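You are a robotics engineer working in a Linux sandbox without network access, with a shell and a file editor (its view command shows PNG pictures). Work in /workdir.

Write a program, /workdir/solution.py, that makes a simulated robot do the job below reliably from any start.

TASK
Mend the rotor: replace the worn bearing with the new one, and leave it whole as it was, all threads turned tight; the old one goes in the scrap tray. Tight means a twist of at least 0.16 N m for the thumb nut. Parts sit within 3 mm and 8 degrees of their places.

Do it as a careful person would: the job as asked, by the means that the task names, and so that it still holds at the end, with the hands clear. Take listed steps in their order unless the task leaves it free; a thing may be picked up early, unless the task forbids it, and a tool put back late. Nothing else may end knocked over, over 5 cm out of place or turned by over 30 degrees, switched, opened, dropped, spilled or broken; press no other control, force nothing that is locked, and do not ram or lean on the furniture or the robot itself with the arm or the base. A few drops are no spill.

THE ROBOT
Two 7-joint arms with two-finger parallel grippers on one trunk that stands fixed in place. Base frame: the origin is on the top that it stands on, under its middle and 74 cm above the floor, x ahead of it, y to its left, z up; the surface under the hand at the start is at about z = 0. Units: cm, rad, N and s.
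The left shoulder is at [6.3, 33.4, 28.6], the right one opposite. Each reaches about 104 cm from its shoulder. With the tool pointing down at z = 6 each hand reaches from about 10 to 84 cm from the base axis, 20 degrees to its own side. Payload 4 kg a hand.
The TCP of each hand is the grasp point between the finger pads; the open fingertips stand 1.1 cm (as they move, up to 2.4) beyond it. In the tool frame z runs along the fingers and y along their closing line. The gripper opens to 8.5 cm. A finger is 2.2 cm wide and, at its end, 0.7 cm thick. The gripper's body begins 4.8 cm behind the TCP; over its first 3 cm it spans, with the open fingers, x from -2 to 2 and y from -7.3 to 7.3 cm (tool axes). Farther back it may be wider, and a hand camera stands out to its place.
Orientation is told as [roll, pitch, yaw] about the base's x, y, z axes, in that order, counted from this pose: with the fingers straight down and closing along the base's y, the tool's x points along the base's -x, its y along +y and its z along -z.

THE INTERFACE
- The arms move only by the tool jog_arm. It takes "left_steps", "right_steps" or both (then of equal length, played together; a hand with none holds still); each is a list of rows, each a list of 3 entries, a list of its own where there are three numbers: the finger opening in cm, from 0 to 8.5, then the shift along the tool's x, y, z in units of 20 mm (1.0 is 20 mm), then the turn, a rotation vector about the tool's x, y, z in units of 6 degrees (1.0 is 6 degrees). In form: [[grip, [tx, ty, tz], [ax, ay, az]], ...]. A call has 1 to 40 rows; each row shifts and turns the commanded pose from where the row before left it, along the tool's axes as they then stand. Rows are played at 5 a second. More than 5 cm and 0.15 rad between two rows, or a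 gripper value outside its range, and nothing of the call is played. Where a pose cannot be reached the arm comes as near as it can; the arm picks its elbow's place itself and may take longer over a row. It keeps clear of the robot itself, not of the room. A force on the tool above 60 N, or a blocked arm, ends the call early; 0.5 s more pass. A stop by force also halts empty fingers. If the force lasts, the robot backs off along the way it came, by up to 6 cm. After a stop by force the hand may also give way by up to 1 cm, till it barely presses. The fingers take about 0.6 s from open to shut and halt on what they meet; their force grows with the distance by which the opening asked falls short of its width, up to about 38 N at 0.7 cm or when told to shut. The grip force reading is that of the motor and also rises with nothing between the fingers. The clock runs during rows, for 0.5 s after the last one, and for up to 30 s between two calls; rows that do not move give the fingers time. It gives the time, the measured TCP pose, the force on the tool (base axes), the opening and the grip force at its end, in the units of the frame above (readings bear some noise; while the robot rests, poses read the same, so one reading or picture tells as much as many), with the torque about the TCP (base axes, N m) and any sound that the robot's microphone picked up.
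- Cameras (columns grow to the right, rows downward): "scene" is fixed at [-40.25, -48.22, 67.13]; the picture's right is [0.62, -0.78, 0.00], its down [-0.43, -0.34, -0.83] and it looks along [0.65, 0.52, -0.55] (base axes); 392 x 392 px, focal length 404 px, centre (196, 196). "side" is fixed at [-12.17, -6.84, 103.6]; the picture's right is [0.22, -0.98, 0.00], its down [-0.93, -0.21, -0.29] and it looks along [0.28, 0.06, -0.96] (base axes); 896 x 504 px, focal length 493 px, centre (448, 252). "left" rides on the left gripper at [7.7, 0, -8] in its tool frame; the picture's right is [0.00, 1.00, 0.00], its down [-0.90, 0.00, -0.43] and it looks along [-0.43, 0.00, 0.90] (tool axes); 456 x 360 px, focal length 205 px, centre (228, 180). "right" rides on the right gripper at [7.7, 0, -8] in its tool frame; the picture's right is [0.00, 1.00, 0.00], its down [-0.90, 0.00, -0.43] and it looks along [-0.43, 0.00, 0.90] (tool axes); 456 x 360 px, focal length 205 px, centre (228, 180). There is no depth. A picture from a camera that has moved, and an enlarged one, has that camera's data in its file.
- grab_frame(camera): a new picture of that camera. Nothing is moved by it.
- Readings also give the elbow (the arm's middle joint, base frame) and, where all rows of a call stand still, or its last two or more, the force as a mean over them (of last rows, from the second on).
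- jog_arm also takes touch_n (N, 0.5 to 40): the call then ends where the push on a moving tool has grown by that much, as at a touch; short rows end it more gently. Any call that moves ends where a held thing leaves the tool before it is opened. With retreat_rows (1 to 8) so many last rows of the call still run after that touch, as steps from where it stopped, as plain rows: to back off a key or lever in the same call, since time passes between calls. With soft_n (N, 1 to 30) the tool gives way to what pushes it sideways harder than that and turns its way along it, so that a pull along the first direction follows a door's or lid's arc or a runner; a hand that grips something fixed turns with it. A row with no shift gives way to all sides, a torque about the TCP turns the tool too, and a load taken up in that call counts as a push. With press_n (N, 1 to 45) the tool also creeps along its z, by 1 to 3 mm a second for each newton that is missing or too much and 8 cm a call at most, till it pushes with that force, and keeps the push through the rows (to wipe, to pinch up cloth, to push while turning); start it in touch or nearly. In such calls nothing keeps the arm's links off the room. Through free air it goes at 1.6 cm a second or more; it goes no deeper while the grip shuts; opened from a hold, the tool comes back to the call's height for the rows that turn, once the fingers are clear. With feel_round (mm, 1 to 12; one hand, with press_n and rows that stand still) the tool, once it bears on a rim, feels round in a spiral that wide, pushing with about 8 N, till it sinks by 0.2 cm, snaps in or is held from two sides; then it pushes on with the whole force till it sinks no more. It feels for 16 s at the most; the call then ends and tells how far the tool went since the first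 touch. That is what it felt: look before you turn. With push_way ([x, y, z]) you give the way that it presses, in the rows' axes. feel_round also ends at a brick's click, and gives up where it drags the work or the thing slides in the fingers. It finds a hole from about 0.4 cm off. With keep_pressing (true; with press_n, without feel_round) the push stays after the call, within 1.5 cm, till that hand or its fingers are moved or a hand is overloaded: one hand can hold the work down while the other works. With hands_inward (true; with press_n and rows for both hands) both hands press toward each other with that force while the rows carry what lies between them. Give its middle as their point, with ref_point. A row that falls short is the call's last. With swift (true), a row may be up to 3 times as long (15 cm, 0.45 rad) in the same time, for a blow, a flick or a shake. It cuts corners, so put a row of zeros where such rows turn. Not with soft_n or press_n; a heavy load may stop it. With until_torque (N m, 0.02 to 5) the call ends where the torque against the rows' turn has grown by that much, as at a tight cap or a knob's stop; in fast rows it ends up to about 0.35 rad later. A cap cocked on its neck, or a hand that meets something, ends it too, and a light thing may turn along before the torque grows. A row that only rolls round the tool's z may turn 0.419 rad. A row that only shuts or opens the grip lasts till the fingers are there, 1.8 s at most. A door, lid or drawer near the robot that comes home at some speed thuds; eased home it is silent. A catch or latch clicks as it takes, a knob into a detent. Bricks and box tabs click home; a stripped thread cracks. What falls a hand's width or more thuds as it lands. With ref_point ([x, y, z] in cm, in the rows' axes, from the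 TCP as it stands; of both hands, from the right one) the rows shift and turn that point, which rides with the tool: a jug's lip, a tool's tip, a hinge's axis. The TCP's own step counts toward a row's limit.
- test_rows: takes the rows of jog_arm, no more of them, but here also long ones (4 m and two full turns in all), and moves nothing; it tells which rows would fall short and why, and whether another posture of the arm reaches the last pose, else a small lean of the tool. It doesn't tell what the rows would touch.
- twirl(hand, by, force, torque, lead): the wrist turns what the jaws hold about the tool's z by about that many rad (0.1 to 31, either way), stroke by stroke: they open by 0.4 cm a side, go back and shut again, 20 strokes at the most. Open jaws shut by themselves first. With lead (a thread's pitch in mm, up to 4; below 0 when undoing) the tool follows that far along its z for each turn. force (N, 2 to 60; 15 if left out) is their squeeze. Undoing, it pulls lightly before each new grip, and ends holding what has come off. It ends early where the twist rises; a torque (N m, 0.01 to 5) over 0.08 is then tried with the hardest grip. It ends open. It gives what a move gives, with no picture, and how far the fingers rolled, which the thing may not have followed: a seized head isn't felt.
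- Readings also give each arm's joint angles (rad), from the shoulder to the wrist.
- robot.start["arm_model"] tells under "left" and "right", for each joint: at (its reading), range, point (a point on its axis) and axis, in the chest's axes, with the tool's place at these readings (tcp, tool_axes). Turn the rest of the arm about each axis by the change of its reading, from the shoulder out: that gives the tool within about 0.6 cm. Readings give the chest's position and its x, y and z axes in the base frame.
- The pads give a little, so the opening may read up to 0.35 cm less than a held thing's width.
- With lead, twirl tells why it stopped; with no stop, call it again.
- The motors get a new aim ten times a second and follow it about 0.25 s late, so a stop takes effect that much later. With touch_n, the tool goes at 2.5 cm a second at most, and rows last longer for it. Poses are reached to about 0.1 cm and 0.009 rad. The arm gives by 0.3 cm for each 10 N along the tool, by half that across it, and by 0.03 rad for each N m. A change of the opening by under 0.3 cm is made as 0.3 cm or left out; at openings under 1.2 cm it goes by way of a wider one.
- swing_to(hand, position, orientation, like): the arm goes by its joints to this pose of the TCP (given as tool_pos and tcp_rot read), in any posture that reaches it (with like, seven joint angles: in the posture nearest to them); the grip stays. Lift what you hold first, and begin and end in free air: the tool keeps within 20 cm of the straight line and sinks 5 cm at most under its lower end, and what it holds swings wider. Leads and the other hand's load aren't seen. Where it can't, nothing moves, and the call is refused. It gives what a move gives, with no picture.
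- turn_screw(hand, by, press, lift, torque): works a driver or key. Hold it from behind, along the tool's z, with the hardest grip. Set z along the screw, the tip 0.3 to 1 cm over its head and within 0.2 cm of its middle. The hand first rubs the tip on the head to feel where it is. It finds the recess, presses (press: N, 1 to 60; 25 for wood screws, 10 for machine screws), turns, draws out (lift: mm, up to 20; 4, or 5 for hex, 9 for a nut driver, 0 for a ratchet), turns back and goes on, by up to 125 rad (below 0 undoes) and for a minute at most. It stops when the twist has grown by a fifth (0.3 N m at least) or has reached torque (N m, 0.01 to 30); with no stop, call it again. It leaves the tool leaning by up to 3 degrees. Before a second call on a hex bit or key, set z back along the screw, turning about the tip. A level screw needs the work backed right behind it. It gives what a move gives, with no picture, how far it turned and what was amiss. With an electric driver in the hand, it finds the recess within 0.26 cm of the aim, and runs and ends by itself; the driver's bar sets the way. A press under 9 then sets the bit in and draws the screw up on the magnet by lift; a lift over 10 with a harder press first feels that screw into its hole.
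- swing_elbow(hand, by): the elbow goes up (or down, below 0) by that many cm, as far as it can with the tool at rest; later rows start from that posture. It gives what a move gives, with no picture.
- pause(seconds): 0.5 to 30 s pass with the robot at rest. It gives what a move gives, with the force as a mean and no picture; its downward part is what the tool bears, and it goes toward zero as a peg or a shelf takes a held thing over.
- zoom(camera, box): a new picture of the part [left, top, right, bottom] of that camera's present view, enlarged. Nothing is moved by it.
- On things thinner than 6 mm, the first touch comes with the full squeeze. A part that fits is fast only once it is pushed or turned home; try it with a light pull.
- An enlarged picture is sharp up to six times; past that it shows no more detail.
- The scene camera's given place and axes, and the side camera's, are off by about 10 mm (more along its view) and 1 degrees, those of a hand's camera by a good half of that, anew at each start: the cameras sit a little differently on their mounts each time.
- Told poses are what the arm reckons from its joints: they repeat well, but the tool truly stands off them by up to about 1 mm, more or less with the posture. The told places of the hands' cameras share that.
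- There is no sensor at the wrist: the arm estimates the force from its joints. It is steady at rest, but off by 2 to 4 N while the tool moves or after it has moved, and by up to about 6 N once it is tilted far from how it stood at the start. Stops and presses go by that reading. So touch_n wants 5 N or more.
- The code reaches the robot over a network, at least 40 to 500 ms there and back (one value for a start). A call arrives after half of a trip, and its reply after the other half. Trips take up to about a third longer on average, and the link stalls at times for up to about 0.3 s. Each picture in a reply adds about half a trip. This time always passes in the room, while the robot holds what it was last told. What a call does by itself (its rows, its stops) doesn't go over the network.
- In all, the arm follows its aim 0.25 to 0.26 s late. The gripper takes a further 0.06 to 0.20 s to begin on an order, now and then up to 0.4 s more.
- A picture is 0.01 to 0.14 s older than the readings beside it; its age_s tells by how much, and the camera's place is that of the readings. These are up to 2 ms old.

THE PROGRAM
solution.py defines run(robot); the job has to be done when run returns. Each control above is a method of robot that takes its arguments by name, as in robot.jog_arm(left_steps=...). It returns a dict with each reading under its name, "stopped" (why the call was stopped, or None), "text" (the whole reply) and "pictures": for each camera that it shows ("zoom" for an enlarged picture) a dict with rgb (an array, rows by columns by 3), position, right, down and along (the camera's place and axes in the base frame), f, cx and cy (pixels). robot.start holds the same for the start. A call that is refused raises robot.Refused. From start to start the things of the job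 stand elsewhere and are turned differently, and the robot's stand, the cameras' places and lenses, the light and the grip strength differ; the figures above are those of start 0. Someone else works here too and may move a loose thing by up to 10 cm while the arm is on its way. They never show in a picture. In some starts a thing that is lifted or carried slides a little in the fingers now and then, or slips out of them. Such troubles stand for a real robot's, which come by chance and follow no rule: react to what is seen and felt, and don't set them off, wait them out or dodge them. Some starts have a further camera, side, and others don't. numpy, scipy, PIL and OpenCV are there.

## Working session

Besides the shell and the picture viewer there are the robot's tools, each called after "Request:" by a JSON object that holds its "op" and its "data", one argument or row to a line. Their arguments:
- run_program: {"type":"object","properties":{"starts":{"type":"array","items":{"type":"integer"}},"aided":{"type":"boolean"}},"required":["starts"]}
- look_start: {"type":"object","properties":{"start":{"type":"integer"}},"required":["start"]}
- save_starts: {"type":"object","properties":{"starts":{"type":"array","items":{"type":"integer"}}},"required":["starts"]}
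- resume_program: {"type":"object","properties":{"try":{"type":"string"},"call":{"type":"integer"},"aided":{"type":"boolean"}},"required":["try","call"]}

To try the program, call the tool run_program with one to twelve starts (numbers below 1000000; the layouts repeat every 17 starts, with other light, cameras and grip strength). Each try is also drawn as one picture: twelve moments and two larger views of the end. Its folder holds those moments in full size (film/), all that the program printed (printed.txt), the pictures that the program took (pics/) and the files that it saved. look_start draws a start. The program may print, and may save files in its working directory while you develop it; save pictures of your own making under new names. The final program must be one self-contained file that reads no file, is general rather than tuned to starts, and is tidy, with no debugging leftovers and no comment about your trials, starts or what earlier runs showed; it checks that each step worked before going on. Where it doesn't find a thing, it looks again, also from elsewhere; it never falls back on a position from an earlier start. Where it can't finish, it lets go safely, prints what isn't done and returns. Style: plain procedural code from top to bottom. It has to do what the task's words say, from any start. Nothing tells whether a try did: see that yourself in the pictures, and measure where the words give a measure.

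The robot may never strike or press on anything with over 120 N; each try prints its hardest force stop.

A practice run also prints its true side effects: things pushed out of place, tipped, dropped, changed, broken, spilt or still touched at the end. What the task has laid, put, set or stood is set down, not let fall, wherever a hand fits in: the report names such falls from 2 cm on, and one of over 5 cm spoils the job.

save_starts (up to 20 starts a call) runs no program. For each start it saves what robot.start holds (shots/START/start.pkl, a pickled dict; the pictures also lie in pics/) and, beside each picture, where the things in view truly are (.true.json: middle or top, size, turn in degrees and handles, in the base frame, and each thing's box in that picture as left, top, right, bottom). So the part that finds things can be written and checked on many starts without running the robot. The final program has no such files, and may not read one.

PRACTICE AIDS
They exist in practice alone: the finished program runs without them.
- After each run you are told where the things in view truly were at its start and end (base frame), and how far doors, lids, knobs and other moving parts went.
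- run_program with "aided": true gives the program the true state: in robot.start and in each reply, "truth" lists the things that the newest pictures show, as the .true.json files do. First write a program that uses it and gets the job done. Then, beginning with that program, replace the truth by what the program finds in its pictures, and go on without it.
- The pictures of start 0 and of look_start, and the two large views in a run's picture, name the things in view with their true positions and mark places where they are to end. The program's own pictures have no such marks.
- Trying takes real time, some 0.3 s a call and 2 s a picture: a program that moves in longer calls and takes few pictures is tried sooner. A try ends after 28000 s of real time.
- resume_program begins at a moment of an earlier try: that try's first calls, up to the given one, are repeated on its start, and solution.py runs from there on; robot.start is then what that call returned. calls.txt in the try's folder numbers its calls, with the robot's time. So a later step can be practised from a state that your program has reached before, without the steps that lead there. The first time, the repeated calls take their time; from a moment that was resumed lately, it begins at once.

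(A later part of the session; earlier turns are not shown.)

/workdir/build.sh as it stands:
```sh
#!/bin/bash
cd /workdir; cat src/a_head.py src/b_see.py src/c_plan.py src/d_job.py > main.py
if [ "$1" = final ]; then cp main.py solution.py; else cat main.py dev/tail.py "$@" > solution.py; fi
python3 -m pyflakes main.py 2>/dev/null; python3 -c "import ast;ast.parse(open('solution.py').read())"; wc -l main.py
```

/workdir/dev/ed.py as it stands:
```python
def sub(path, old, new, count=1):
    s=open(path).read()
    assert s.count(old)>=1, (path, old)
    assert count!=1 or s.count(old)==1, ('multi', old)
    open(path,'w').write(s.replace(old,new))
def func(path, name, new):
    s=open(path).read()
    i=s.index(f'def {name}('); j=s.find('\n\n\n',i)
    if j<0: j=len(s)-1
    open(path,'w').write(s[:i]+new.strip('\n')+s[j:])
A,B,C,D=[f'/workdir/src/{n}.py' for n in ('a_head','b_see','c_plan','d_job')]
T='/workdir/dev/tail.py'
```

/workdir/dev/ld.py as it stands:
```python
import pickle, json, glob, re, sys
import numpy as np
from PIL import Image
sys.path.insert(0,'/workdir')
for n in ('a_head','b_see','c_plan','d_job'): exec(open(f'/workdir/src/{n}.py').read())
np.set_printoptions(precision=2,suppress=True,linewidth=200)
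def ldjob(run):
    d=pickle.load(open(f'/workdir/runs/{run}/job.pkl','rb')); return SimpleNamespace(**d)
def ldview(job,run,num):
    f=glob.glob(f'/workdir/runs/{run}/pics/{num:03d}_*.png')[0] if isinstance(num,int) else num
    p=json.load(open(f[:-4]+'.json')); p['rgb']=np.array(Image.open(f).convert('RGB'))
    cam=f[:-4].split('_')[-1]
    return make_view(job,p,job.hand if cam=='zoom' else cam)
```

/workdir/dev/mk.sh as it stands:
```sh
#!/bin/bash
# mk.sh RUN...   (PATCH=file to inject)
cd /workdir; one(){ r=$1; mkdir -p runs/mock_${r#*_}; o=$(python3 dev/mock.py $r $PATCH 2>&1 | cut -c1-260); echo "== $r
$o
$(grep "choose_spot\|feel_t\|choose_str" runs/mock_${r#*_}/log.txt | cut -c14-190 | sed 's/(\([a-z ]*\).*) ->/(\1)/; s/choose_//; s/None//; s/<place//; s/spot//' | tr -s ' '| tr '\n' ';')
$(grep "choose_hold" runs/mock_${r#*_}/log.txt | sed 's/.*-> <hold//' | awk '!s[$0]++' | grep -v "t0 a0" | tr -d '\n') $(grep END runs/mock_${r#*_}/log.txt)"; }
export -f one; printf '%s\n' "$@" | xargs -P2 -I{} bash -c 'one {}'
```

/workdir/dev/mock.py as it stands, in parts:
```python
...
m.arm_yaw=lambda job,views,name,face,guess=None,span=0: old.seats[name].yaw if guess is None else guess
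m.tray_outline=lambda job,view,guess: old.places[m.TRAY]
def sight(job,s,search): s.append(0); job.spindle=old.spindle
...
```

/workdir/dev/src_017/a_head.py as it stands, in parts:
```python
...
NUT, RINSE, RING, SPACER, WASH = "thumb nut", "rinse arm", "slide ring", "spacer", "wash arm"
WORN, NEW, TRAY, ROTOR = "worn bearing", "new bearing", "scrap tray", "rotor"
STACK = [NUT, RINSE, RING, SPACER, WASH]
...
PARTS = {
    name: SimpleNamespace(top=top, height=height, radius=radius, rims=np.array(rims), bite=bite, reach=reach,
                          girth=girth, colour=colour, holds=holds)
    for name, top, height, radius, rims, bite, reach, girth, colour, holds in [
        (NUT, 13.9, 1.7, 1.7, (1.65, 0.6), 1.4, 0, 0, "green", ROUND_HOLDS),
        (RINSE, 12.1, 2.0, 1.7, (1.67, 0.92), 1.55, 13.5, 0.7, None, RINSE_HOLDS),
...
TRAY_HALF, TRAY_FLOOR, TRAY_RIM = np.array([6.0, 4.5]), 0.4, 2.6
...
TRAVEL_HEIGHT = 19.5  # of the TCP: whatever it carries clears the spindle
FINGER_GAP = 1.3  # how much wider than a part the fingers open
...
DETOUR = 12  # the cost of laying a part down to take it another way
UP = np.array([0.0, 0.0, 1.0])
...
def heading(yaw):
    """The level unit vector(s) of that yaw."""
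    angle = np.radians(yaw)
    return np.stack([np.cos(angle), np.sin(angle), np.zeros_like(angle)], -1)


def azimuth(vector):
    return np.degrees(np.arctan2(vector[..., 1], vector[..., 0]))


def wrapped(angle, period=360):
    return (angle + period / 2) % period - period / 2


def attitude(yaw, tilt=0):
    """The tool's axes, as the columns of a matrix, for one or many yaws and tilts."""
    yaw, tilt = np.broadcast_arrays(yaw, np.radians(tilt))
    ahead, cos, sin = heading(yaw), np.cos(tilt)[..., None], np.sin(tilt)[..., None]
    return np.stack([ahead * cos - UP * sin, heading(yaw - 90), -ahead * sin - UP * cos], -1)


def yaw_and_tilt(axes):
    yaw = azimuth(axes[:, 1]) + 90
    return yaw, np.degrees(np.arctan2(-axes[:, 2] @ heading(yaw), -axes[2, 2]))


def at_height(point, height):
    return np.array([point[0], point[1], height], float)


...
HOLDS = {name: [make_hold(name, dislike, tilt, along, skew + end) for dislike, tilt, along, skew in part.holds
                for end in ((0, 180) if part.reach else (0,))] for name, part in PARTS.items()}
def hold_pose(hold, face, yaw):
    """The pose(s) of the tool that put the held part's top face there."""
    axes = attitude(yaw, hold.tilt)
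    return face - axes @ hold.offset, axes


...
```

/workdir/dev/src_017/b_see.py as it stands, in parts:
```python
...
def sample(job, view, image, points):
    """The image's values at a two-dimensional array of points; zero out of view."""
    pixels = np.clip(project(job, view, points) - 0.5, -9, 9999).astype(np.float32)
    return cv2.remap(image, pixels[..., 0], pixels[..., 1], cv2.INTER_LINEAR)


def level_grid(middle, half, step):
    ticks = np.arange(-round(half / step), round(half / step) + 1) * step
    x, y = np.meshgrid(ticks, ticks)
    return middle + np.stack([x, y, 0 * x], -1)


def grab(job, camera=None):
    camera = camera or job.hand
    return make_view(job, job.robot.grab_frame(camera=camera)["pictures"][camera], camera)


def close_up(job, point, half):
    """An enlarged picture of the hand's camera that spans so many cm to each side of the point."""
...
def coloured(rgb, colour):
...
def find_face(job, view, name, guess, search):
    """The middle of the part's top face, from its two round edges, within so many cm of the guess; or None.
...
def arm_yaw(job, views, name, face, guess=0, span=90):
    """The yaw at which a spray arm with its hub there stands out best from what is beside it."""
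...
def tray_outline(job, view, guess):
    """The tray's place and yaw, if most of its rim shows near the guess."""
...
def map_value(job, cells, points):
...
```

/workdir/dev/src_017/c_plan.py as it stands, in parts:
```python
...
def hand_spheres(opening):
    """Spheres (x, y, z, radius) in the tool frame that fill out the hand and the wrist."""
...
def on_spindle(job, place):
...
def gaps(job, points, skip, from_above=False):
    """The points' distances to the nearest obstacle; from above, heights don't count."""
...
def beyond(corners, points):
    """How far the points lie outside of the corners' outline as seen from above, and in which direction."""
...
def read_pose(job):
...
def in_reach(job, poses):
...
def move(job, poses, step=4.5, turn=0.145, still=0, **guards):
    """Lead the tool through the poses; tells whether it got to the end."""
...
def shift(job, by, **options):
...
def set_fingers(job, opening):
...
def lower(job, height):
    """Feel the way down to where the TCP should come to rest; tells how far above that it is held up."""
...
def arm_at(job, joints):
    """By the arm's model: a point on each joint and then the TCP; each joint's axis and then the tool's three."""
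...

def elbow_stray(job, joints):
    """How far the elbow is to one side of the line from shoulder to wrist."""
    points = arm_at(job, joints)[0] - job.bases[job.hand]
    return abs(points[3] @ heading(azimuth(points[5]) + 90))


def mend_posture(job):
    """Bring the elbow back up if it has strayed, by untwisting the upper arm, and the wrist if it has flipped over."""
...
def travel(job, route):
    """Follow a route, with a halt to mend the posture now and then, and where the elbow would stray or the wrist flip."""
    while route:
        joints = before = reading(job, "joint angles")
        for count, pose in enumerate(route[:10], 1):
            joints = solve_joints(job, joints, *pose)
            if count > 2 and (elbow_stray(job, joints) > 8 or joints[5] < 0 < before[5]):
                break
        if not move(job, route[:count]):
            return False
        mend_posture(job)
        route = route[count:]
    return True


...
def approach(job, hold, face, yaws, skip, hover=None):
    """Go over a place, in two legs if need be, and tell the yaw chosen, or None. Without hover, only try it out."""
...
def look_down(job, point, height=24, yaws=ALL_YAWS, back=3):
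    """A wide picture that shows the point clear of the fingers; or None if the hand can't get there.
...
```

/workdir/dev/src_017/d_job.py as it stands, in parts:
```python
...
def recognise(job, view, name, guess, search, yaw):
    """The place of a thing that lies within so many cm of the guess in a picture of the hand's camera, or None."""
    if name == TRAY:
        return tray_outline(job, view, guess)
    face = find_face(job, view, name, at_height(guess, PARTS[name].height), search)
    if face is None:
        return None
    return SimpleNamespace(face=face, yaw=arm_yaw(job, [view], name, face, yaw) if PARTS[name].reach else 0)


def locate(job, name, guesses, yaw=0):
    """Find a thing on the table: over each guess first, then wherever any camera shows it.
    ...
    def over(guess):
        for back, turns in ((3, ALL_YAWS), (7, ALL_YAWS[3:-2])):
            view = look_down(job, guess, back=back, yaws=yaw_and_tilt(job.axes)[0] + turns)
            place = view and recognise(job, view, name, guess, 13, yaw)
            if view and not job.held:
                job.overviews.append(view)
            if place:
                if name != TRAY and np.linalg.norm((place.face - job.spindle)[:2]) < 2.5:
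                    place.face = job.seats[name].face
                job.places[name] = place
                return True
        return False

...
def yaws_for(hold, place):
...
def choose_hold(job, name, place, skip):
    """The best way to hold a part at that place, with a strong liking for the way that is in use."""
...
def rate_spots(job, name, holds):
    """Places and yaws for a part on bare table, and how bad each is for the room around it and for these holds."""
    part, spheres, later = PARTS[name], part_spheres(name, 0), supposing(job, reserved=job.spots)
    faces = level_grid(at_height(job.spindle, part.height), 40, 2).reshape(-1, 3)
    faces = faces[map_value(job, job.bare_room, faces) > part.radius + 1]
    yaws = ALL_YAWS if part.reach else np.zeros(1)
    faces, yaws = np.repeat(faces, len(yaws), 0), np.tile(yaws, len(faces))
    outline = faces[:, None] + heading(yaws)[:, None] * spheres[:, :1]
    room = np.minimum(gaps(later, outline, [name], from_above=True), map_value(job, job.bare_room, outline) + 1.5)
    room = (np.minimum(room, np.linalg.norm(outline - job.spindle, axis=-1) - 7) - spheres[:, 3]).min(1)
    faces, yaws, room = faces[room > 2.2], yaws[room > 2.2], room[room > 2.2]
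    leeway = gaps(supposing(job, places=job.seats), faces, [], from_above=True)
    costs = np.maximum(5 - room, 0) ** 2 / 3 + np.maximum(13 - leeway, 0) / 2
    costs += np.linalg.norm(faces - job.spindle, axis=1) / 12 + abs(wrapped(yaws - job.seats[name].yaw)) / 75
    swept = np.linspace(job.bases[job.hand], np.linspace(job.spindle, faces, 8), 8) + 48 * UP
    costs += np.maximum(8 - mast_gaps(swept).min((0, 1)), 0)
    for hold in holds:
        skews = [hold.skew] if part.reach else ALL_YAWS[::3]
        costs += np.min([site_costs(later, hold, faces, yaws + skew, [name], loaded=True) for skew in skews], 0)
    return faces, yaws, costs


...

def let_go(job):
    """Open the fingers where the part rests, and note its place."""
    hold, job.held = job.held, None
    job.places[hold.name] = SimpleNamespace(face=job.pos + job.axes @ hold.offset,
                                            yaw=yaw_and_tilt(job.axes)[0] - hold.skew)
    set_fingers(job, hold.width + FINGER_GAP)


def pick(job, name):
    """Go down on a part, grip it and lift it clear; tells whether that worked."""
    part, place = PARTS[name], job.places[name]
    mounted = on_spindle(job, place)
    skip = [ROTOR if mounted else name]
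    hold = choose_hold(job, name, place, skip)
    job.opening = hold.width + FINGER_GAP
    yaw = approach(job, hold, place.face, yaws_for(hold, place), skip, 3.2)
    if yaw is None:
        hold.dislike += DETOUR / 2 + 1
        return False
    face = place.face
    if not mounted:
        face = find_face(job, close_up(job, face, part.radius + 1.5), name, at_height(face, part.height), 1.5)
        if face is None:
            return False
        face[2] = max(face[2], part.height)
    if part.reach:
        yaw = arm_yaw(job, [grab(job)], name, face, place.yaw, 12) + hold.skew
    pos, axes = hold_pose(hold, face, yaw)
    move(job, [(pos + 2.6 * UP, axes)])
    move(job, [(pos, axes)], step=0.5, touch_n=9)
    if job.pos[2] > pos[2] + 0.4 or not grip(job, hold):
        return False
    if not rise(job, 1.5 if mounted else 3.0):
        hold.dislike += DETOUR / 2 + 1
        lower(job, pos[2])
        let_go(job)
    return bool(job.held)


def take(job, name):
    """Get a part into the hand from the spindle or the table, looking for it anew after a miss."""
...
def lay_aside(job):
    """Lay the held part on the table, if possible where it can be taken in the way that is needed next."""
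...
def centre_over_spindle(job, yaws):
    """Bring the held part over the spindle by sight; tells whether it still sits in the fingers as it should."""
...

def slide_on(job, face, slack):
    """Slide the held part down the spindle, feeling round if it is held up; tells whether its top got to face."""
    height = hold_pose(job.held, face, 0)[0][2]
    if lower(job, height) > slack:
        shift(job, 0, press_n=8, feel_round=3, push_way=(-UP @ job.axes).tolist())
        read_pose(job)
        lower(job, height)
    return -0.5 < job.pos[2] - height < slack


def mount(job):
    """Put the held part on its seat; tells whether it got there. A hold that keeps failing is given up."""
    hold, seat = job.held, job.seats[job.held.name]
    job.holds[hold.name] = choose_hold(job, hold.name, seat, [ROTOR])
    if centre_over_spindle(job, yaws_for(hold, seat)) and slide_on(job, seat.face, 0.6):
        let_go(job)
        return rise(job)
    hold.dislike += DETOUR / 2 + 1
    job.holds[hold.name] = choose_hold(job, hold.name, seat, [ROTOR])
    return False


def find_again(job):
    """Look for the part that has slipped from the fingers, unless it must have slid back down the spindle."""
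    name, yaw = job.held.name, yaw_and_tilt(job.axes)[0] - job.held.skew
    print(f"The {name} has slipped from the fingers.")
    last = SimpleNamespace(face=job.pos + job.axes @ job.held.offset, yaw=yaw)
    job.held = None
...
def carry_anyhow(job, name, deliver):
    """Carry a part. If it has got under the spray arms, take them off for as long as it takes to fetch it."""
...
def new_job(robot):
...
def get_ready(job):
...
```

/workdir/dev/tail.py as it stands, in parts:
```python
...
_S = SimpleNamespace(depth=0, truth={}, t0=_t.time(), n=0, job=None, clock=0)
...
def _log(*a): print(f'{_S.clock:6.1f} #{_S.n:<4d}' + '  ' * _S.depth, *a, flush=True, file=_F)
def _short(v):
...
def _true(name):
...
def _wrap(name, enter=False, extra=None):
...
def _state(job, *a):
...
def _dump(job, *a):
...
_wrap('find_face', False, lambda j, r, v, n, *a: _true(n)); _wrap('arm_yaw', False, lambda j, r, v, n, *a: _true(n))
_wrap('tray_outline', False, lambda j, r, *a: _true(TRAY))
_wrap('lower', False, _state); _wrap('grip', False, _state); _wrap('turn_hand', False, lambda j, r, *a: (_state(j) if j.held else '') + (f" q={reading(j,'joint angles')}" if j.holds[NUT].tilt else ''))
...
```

View /tmp/a.png

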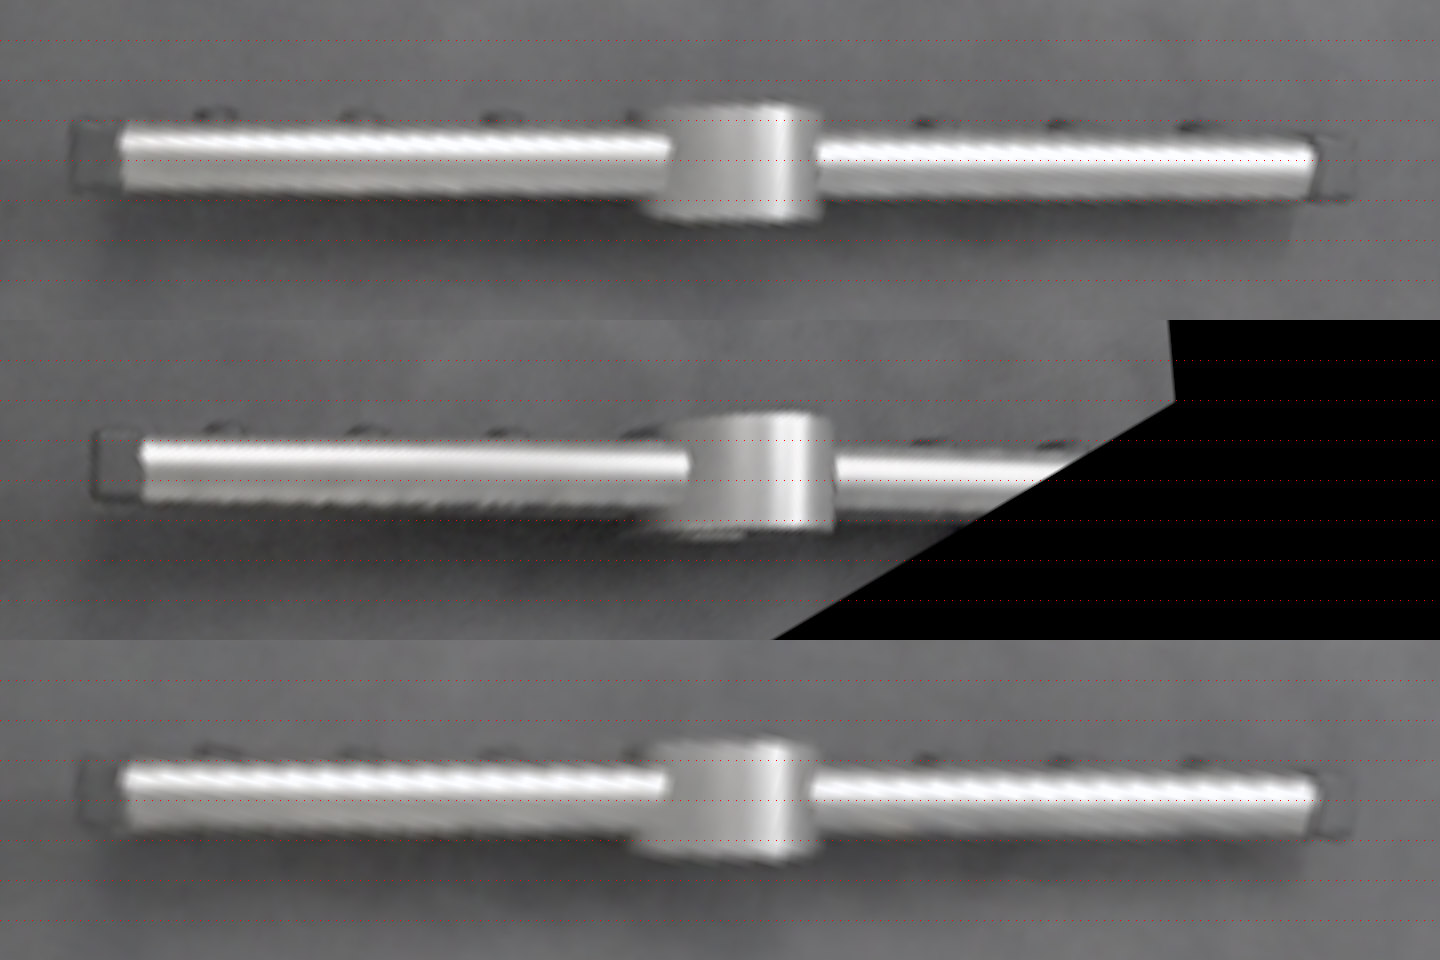

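```bash
cd /workdir && python3 - <<'E'
import sys; sys.path.insert(0,'/workdir/dev')
from ed import *
# A: measured height
func(D,'slide_on','''
def slide_on(job, face, slack):
    """Slide the held part down the spindle, feeling round if it is held up; tells whether its top got to face."""
    height = hold_pose(job.held, face, 0)[0][2]
    short = lower(job, height)
    if short > slack:
        shift(job, 0, press_n=8, feel_round=3, push_way=(-UP @ job.axes).tolist())
        read_pose(job)
        short = lower(job, height)
    return -0.5 < short < slack
''')
# B: yaw check after mounting
func(D,'mount','''
def mount(job):
    """Put the held part on its seat; tells whether it sits right. A hold that keeps failing is given up."""
    hold, name, seat = job.held, job.held.name, job.seats[job.held.name]
    job.holds[name] = choose_hold(job, name, seat, [ROTOR])
    if not (centre_over_spindle(job, yaws_for(hold, seat)) and slide_on(job, seat.face, 0.6)):
        hold.dislike += DETOUR / 2 + 1
        job.holds[name] = choose_hold(job, name, seat, [ROTOR])
        return False
    let_go(job)
    if not rise(job):
        return False
    if PARTS[name].reach:
        job.places[name].yaw = arm_yaw(job, [grab(job)], name, seat.face, seat.yaw, 20)
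        return abs(job.places[name].yaw - seat.yaw) < 3.2
    return True
''')
# C: guarded lift
func(C,'rise','''
def rise(job, **guards):
    """Go straight up to the height of travel; tells whether the hand is about there."""
    top = at_height(job.pos, TRAVEL_HEIGHT)
    if job.pos[2] < top[2] - 0.3:
        way = [(at_height(job.pos, min(job.pos[2] + 1.5, top[2])), job.axes), (top, job.axes)]
        move(job, way, step=0.5 if guards else 3.0, **guards)
    return job.pos[2] > top[2] - 1.8
''')
sub(D,'''    face = place.face
    if not mounted:
        face = find_face(job, close_up(job, face, part.radius + 1.5), name, at_height(face, part.height), 1.5)
''','''    face = job.seats[name].face
    if not mounted:
        face = find_face(job, close_up(job, place.face, part.radius + 1.5), name, place.face, 1.5)
''')
sub(D,'''    if not rise(job, 1.5 if mounted else 3.0):
''','''    if not (rise(job, touch_n=15) if mounted else rise(job)):
''')
func(D,'let_go','''
def let_go(job):
    """Open the fingers where the part rests, and note its place."""
    hold, job.held = job.held, None
    place = SimpleNamespace(face=job.pos + job.axes @ hold.offset, yaw=yaw_and_tilt(job.axes)[0] - hold.skew)
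    if not on_spindle(job, place):
        place.face[2] = PARTS[hold.name].height
    elif hold.name != NUT:
        place.face = job.seats[hold.name].face
    job.places[hold.name] = place
    set_fingers(job, hold.width + FINGER_GAP)
''')
# D
func(C,'elbow_stray','''
def elbow_stray(job, joints):
    """How far the elbow is to one side of the line from shoulder to wrist; twice that where a wall may stand."""
    elbow, _, wrist = arm_at(job, joints)[0][3:6]
    base, outside = job.bases[job.hand], beyond(job.indoors + job.table, elbow)[0] > 0
    return abs((elbow - base) @ heading(azimuth(wrist - base) + 90)) * (1 + outside)
''')
sub(C,'''"""Follow a route, with a halt to mend the posture now and then, and where the elbow would stray or the wrist flip."""''','''"""Follow a route, halting to mend the posture now and then, and where the elbow would stray or the wrist flip."""''')
# E
sub(D,'''    swept = np.linspace(job.bases[job.hand], np.linspace''','''    costs += sum(np.maximum(20 - np.linalg.norm(faces - base, axis=1), 0) / 2 for base in job.bases.values())
    swept = np.linspace(job.bases[job.hand], np.linspace''')
E
grep -n "rise(job" src/*.py | grep -v "rise(job)"; grep -n "mock" dev/mk.sh | head -2
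```

```text
src/c_plan.py:243:def rise(job, **guards):
3:cd /workdir; one(){ r=$1; mkdir -p runs/mock_${r#*_}; o=$(python3 dev/mock.py $r $PATCH 2>&1 | cut -c1-260); echo "== $r
5:$(grep "choose_spot\|feel_t\|choose_str" runs/mock_${r#*_}/log.txt | cut -c14-190 | sed 's/(\([a-z ]*\).*) ->/(\1)/; s/choose_//; s/None//; s/<place//; s/spot//' | tr -s ' '| tr '\n' ';')
```

```bash
cd /workdir && python3 - <<'E'
import sys; sys.path.insert(0,'/workdir/dev')
from ed import *
func(B,'tray_outline','''
def find_outline(job, view, name, guess):
    """The middle and yaw of the tray, or of a part that stands on its edge, if it shows near the guess; or None."""
    half, height, colour = TRAY_HALF, TRAY_RIM, "red"
    if name != TRAY:
        part = PARTS[name]
        half = (part.reach - 1.2, 0.75) if part.reach else (part.radius, part.height / 2)
        height, colour = 1.3 * part.radius, part.colour
    grid = level_grid(at_height(guess, height), 16 + half[0], 0.2)
    image = sample(job, view, view.rgb, grid)
    tone = np.log(image.mean(-1) + 15) * (-1 if name == SPACER else 1)
    mask = coloured(image, colour) if colour else ndimage.white_tophat(tone, 25) > 0.25
    spokes, best = level_grid(np.zeros(3), half[0] + 3, 0.2), (0.6, None)
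    for yaw in range(0, 180, 2):
        outside = (abs(spokes @ heading(yaw + np.array([0, 90])).T) - half).max(-1)
        rim, around = (outside > -1) & (outside < 0), (outside > 0) & (outside < 1)
        fit = signal.fftconvolve(mask, rim / rim.sum() - around / around.sum(), "same")
        if fit.max() > best[0]:
            best = fit.max(), SimpleNamespace(face=grid.reshape(-1, 3)[fit.argmax()], yaw=yaw)
    return best[1]
''')
sub(D,"return tray_outline(job, view, guess)","return find_outline(job, view, name, guess)")
sub(D,'''    if face is None:
        return None
    return SimpleNamespace(face=face, yaw=arm_yaw''','''    others = [place for other, place in job.places.items() if other != TRAY and not on_spindle(job, place)]
    if face is None or any(np.linalg.norm((place.face - face)[:2]) < 2 for place in others):
        return None
    return SimpleNamespace(face=face, yaw=arm_yaw''')
sub(T,"_wrap('tray_outline', False, lambda j, r, *a: _true(TRAY))","_wrap('find_outline', False, lambda j, r, v, n, *a: _true(n))")
sub('/workdir/dev/mock.py',"m.tray_outline=lambda job,view,guess:","m.find_outline=lambda job,view,name,guess:")
E
cat > dev/x_drop.py <<'E'

def _tr(name):
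    t = _S.truth[name]; return np.array(t.get('centre', t.get('top')), float), t['yaw'], t.get('tilt') or 0
def _push(job, name, middle, way):
    part = PARTS[name]; job.opening = 0
    start = at_height(middle - (part.height / 2 + 2.6) * heading(way), 2 * part.radius - 0.6 + 0.83)
    for hold in HOLDS[RING][:2]:
        if approach(job, hold, start, way + np.arange(0, 360, 90), [name], 0) is not None:
            _log('PUSH', shift(job, (1.5 + 2 * part.radius) * heading(way), step=0.4, touch_n=10), _state(job)); rise(job); return True
    return False
def _look(job, name):
    job.opening = 6.0
    for k in range(2):
        look_down(job, _tr(name)[0]) if k else look_down(job, job.pos)
    _log('LANDED', name, _S.truth[name]); return _tr(name)
def _exp(robot):
    job = new_job(robot); get_ready(job)
    for name in STACK: carry_anyhow(job, name, lay_aside)
    _dump(job); _log('EXPERIMENT')
    rng = np.random.default_rng(int(abs(job.spindle[0]) * 1e4))
    lost = set()
    for name, roll in [(WASH, 0), (SPACER, 0), (RINSE, 0), (NUT, 0), (WASH, 0), (RING, 0), (WASH, 0), (SPACER, 0), (WASH, 0), (SPACER, 70), (NUT, 70), (RINSE, 70), (WASH, 70), (RING, 80)]:
        if name in lost: continue
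        try:
            take(job, name); hold = job.held; spot = job.spots[name]
            approach(job, hold, spot.face, yaws_for(hold, spot), [name], 99)
            yaw = yaw_and_tilt(job.axes)[0]; pose = job.pos, job.axes; sign = 0
            if roll:
                sign = 1 if (job.axes[:, 1] @ (job.spindle + 30 * heading(azimuth(job.places[TRAY].face * 0 + job.bases[job.hand] - job.pos)) - job.spindle)) > 0 else -1
                ok = False
                for sign in (sign, -sign):
                    axes = job.axes @ Rotation.from_euler('x', sign * roll, degrees=True).as_matrix()
                    low = at_height(job.pos, 6.5)
                    pts = low + hand_spheres(hold.width + 1.3)[:, :3] @ axes.T
                    room = (gaps(job, pts, [name]) - hand_spheres(5)[:, 3]).min(); big = (map_value(job, job.big_room, pts) - 4).min()
                    _log('roll', sign, room, big)
                    if room > 1 and big > 0 and in_reach(job, [(job.pos, axes), (low, axes)]): ok = True; break
                if not ok: lay_aside(job); continue
                move(job, [(job.pos, axes)]); move(job, [(low, axes)], step=0.5, touch_n=10)
                top = job.axes @ attitude(0, hold.tilt).T @ UP
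                _log('TOP POINTS', name, azimuth(top), top)
                job.held = None; set_fingers(job, hold.width + 2.5); shift(job, 13 * UP); move(job, [pose])
            else:
                job.held = None; set_fingers(job, hold.width + rng.choice([0.15, 0.3, 1.0])); shift(job, 0, still=3)
                _log('DROPPED', name, _short(hold), job.opening)
            middle, tyaw, tilt = _look(job, name)
            if 45 < tilt < 135:
                close_up(job, middle, PARTS[name].reach / 2 + 3)
                view = grab(job); place = find_outline(job, view, name, middle)
                ayaw = azimuth(top) + 90 if roll else tyaw
                for side in (90, -90): look_down(job, middle + 12 * heading(ayaw + side), back=7)
                if place and abs(wrapped(place.yaw - ayaw, 180)) < 40: ayaw += wrapped(place.yaw - ayaw, 180)
                _push(job, name, middle, ayaw + 90)
                middle, tyaw, tilt = _look(job, name)
            if tilt > 45 and not (tilt > 135 and not PARTS[name].reach): lost.add(name); job.places[name] = SimpleNamespace(face=at_height(middle, 4), yaw=tyaw); continue
            locate(job, name, [middle], tyaw)
        except Slipped: find_again(job)
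        except Stuck as e: _log('STUCK', e); lost.add(name); job.held = None; set_fingers(job, 6)
_run = _exp
E
./build.sh dev/x_drop.py && export OMP_NUM_THREADS=1 && python3 - <<'E'
exec(open('/workdir/dev/ld.py').read())
import time
j=ldjob('017_start71')
for n in (534,538,544):
    v=ldview(j,'017_start71',n); t=time.time()
    for name in (WASH,RINSE,RING,SPACER,NUT,TRAY):
        print(n,name,find_outline(j,v,name,np.array([42.6,-37.2,0]) if name==WASH else np.array([25,-15,0.])), round(time.time()-t,1))
E
```

```text
1471 main.py
534 wash arm namespace(face=array([ 40.  , -38.  ,   3.12]), yaw=120) 0.9
534 rinse arm namespace(face=array([ 37.4 , -33.6 ,   2.21]), yaw=120) 1.7
534 slide ring namespace(face=array([42.6,  1.2,  2.6]), yaw=96) 1.8
534 spacer namespace(face=array([ 29.4 , -14.4 ,   1.76]), yaw=12) 1.9
534 thumb nut namespace(face=array([ 29.8 , -16.6 ,   2.21]), yaw=10) 2.0
534 scrap tray None 2.3
538 wash arm namespace(face=array([ 38.2 , -35.2 ,   3.12]), yaw=120) 0.9
538 rinse arm namespace(face=array([ 38.2 , -35.2 ,   2.21]), yaw=122) 1.7
538 slide ring namespace(face=array([ 20.6, -15. ,   2.6]), yaw=0) 1.8
538 spacer namespace(face=array([ 34.2 , -24.6 ,   1.76]), yaw=38) 1.9
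538 thumb nut namespace(face=array([ 30.  , -17.  ,   2.21]), yaw=90) 2.0
538 scrap tray namespace(face=array([ 17.6, -10.4,   2.6]), yaw=176) 2.2
544 wash arm namespace(face=array([ 40.  , -38.2 ,   3.12]), yaw=120) 0.8
544 rinse arm namespace(face=array([ 38.  , -34.8 ,   2.21]), yaw=120) 1.5
544 slide ring namespace(face=array([ 15.6, -14.8,   2.6]), yaw=0) 1.6
544 spacer namespace(face=array([40.8 , -3.8 ,  1.76]), yaw=104) 1.7
544 thumb nut namespace(face=array([ 30.6 , -17.2 ,   2.21]), yaw=90) 1.8
544 scrap tray namespace(face=array([ 17. , -10.4,   2.6]), yaw=0) 2.0
```

Request:
{"op": "run_program", "data": {
  "starts": [0,1,2,3,4,13],
  "aided": true
}}

```text
start 0: the program ran to its end; ended at 853 s after 568 calls; force stops 0; side effects: wa nut on the floor; wa wash was dropped, not set down; wa rinse was dropped, not set down; picture: runs/018_start0/film.png
truly, at the start (base frame, cm): new bearing middle [7.6, -20.1, 0.6], turned -156.0 degrees; wash arm middle [9.8, -5.0, 6.0], turned -90.0 degrees; spacer middle [9.8, -5.0, 8.3], turned -90.0 degrees; slide ring middle [9.8, -5.0, 9.7], turned -90.0 degrees; rinse arm middle [9.8, -5.0, 11.3], turned -65.0 degrees; thumb nut middle [9.8, -5.0, 13.1], turned -90.0 degrees; worn bearing middle [9.8, -5.0, 4.1], turned -90.0 degrees; scrap tray top [24.9, 25.9, 0.4], turned -76.0 degrees; leaflet middle [47.8, 3.0, 13.3], turned -95.0 degrees; lid middle [50.3, -55.0, 10.6], turned -84.0 degrees; soda crystals tub middle [50.3, -55.0, 5.4], turned -84.0 degrees
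truly, at the end (base frame, cm): new bearing middle [7.6, -20.1, 0.6], turned -156.0 degrees; wash arm middle [31.9, -2.0, 2.4], turned -98.0 degrees; spacer middle [21.8, 2.9, 1.0], turned -66.0 degrees; slide ring middle [33.8, -25.0, 0.4], turned -36.0 degrees; rinse arm middle [23.7, -28.9, 1.3], turned -30.0 degrees; worn bearing middle [9.7, -5.0, 4.1], turned -90.0 degrees; scrap tray top [24.9, 25.9, 0.4], turned -76.0 degrees; leaflet middle [47.8, 3.0, 13.3], turned -95.0 degrees; lid middle [50.3, -55.0, 10.6], turned -84.0 degrees; soda crystals tub middle [50.3, -55.0, 5.4], turned -84.0 degrees

start 1: the program ran to its end; ended at 874 s after 671 calls; force stops 0; side effects: wa rinse was dropped, not set down; wa wash was dropped, not set down; picture: runs/018_start1/film.png
truly, at the start (base frame, cm): new bearing middle [19.3, -12.6, 0.6], turned 50.0 degrees; wash arm middle [9.8, -5.0, 6.0], turned -90.0 degrees; slide ring middle [9.8, -5.0, 9.7], turned -90.0 degrees; rinse arm middle [9.8, -5.0, 11.3], turned -65.0 degrees; thumb nut middle [9.8, -5.0, 13.1], turned -90.0 degrees; scrap tray top [13.1, 13.4, 0.4], turned -64.0 degrees; lid middle [50.3, -55.0, 10.6], turned -84.0 degrees; soda crystals tub middle [50.3, -55.0, 5.4], turned -84.0 degrees; leaflet middle [52.1, -0.1, 13.3], turned -90.0 degrees
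truly, at the end (base frame, cm):

start 2: the program ran to its end; ended at 693 s after 551 calls; force stops 0; side effects: wa wash was dropped, not set down; wa rinse was dropped, not set down; picture: runs/018_start2/film.png
truly, at the start (base frame, cm): new bearing middle [18.4, 3.4, 0.6], turned -129.0 degrees; wash arm middle [9.8, -5.0, 6.0], turned -90.0 degrees; spacer middle [9.8, -5.0, 8.3], turned -90.0 degrees; slide ring middle [9.8, -5.0, 9.7], turned -90.0 degrees; rinse arm middle [9.8, -5.0, 11.3], turned -65.0 degrees; thumb nut middle [9.8, -5.0, 13.1], turned -90.0 degrees; worn bearing middle [9.8, -5.0, 4.1], turned -90.0 degrees; scrap tray top [18.0, 21.9, 0.4], turned -106.0 degrees; leaflet middle [49.0, 2.1, 13.3], turned -81.0 degrees; scrap tray middle [18.0, 21.9, 1.3], turned -106.0 degrees
truly, at the end (base frame, cm): new bearing middle [18.4, 3.4, 0.6], turned -129.0 degrees; wash arm middle [27.9, -3.0, 1.3], turned 90.0 degrees; spacer middle [37.9, -21.2, 1.3], turned 92.0 degrees; slide ring middle [21.7, -9.0, 0.4], turned -90.0 degrees; rinse arm middle [25.8, -24.9, 1.3], turned -46.0 degrees; thumb nut middle [34.3, -22.5, 0.9], turned -125.0 degrees; worn bearing middle [9.8, -5.0, 4.1], turned -86.0 degrees; scrap tray top [18.0, 21.9, 0.4], turned -106.0 degrees; leaflet middle [49.3, 2.5, 13.3], turned -80.0 degrees; scrap tray middle [18.0, 21.9, 1.3], turned -106.0 degrees
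The wash arm has slipped from the fingers.

start 3: the program ran to its end; ended at 924 s after 684 calls; force stops 0; side effects: wa wash was dropped, not set down; wa rinse was dropped, not set down; picture: runs/018_start3/film.png
truly, at the start (base frame, cm): new bearing middle [33.1, -32.7, 0.6], turned -63.0 degrees; wash arm middle [10.5, -24.9, 6.0], turned -45.0 degrees; spacer middle [10.5, -24.9, 8.3], turned -45.0 degrees; slide ring middle [10.5, -24.9, 9.7], turned -45.0 degrees; rinse arm middle [10.5, -24.9, 11.3], turned -20.0 degrees; thumb nut middle [10.5, -24.9, 13.1], turned -45.0 degrees; worn bearing middle [10.5, -24.9, 4.1], turned -45.0 degrees; scrap tray top [16.9, -10.1, 0.4], turned 177.0 degrees; leaflet middle [43.7, -6.2, 13.3], turned -51.0 degrees; lid middle [74.5, -31.6, 10.6], turned -39.0 degrees
truly, at the end (base frame, cm): new bearing middle [32.5, -33.4, 0.6], turned -61.0 degrees; wash arm middle [41.6, -37.9, 1.9], turned -34.0 degrees; spacer middle [28.5, -11.0, 1.0], turned 90.0 degrees; slide ring middle [18.5, 1.0, 0.4], turned 136.0 degrees; rinse arm middle [-3.5, 11.0, 1.3], turned -43.0 degrees; thumb nut middle [30.5, -16.9, 0.9], turned 105.0 degrees; worn bearing middle [10.4, -24.9, 4.1], turned -45.0 degrees; scrap tray top [16.9, -10.1, 0.4], turned 177.0 degrees; scrap tray middle [16.9, -10.1, 1.3], turned 177.0 degrees; leaflet middle [43.7, -6.2, 13.3], turned -51.0 degrees

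start 4: the program ran to its end; ended at 669 s after 524 calls; force stops 0; side effects: none; picture: runs/018_start4/film.png
truly, at the start (base frame, cm): new bearing middle [5.0, -15.3, 0.6], turned -54.0 degrees; wash arm middle [9.8, -5.0, 6.0], turned -90.0 degrees; spacer middle [9.8, -5.0, 8.3], turned -90.0 degrees; slide ring middle [9.8, -5.0, 9.7], turned -90.0 degrees; rinse arm middle [9.8, -5.0, 11.3], turned -65.0 degrees; thumb nut middle [9.8, -5.0, 13.1], turned -90.0 degrees; scrap tray top [21.3, 28.0, 0.4], turned -79.0 degrees; leaflet middle [48.3, -3.0, 13.3], turned -90.0 degrees; lid middle [50.3, -55.0, 10.6], turned -84.0 degrees; soda crystals tub middle [50.3, -55.0, 5.4], turned -84.0 degrees; scrap tray middle [21.3, 28.0, 1.3], turned -79.0 degrees
truly, at the end (base frame, cm):

start 13: the program ran to its end; ended at 846 s after 693 calls; force stops 0; side effects: wa spacer on the floor; wa rinse was dropped, not set down; wa wash was dropped, not set down; picture: runs/018_start13/film.png
truly, at the start (base frame, cm): new bearing middle [22.0, -21.3, 0.6], turned 120.0 degrees; wash arm middle [9.8, 0.0, 6.0], turned -90.0 degrees; spacer middle [9.8, 0.0, 8.3], turned -90.0 degrees; slide ring middle [9.8, 0.0, 9.7], turned -90.0 degrees; rinse arm middle [9.8, 0.0, 11.3], turned -65.0 degrees; thumb nut middle [9.8, 0.0, 13.1], turned -90.0 degrees; scrap tray top [28.7, 26.5, 0.4], turned -66.0 degrees; leaflet middle [50.5, -7.4, 13.3], turned -89.0 degrees; scrap tray middle [28.7, 26.5, 1.3], turned -66.0 degrees
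truly, at the end (base frame, cm): new bearing middle [22.0, -21.3, 0.6], turned 120.0 degrees; wash arm middle [29.9, -4.0, 1.3], turned -90.0 degrees; slide ring middle [23.8, -28.1, 0.4], turned -123.0 degrees; rinse arm middle [21.9, -2.1, 1.3], turned -90.0 degrees; thumb nut middle [15.7, -18.0, 0.9], turned -74.0 degrees; worn bearing middle [9.8, 0.0, 4.1], turned -90.0 degrees; scrap tray top [28.7, 26.5, 0.4], turned -66.0 degrees; leaflet middle [50.5, -7.4, 13.3], turned -89.0 degrees; lid middle [50.3, -50.0, 10.6], turned -84.0 degrees; soda crystals tub middle [50.3, -50.0, 5.4], turned -84.0 degrees
```

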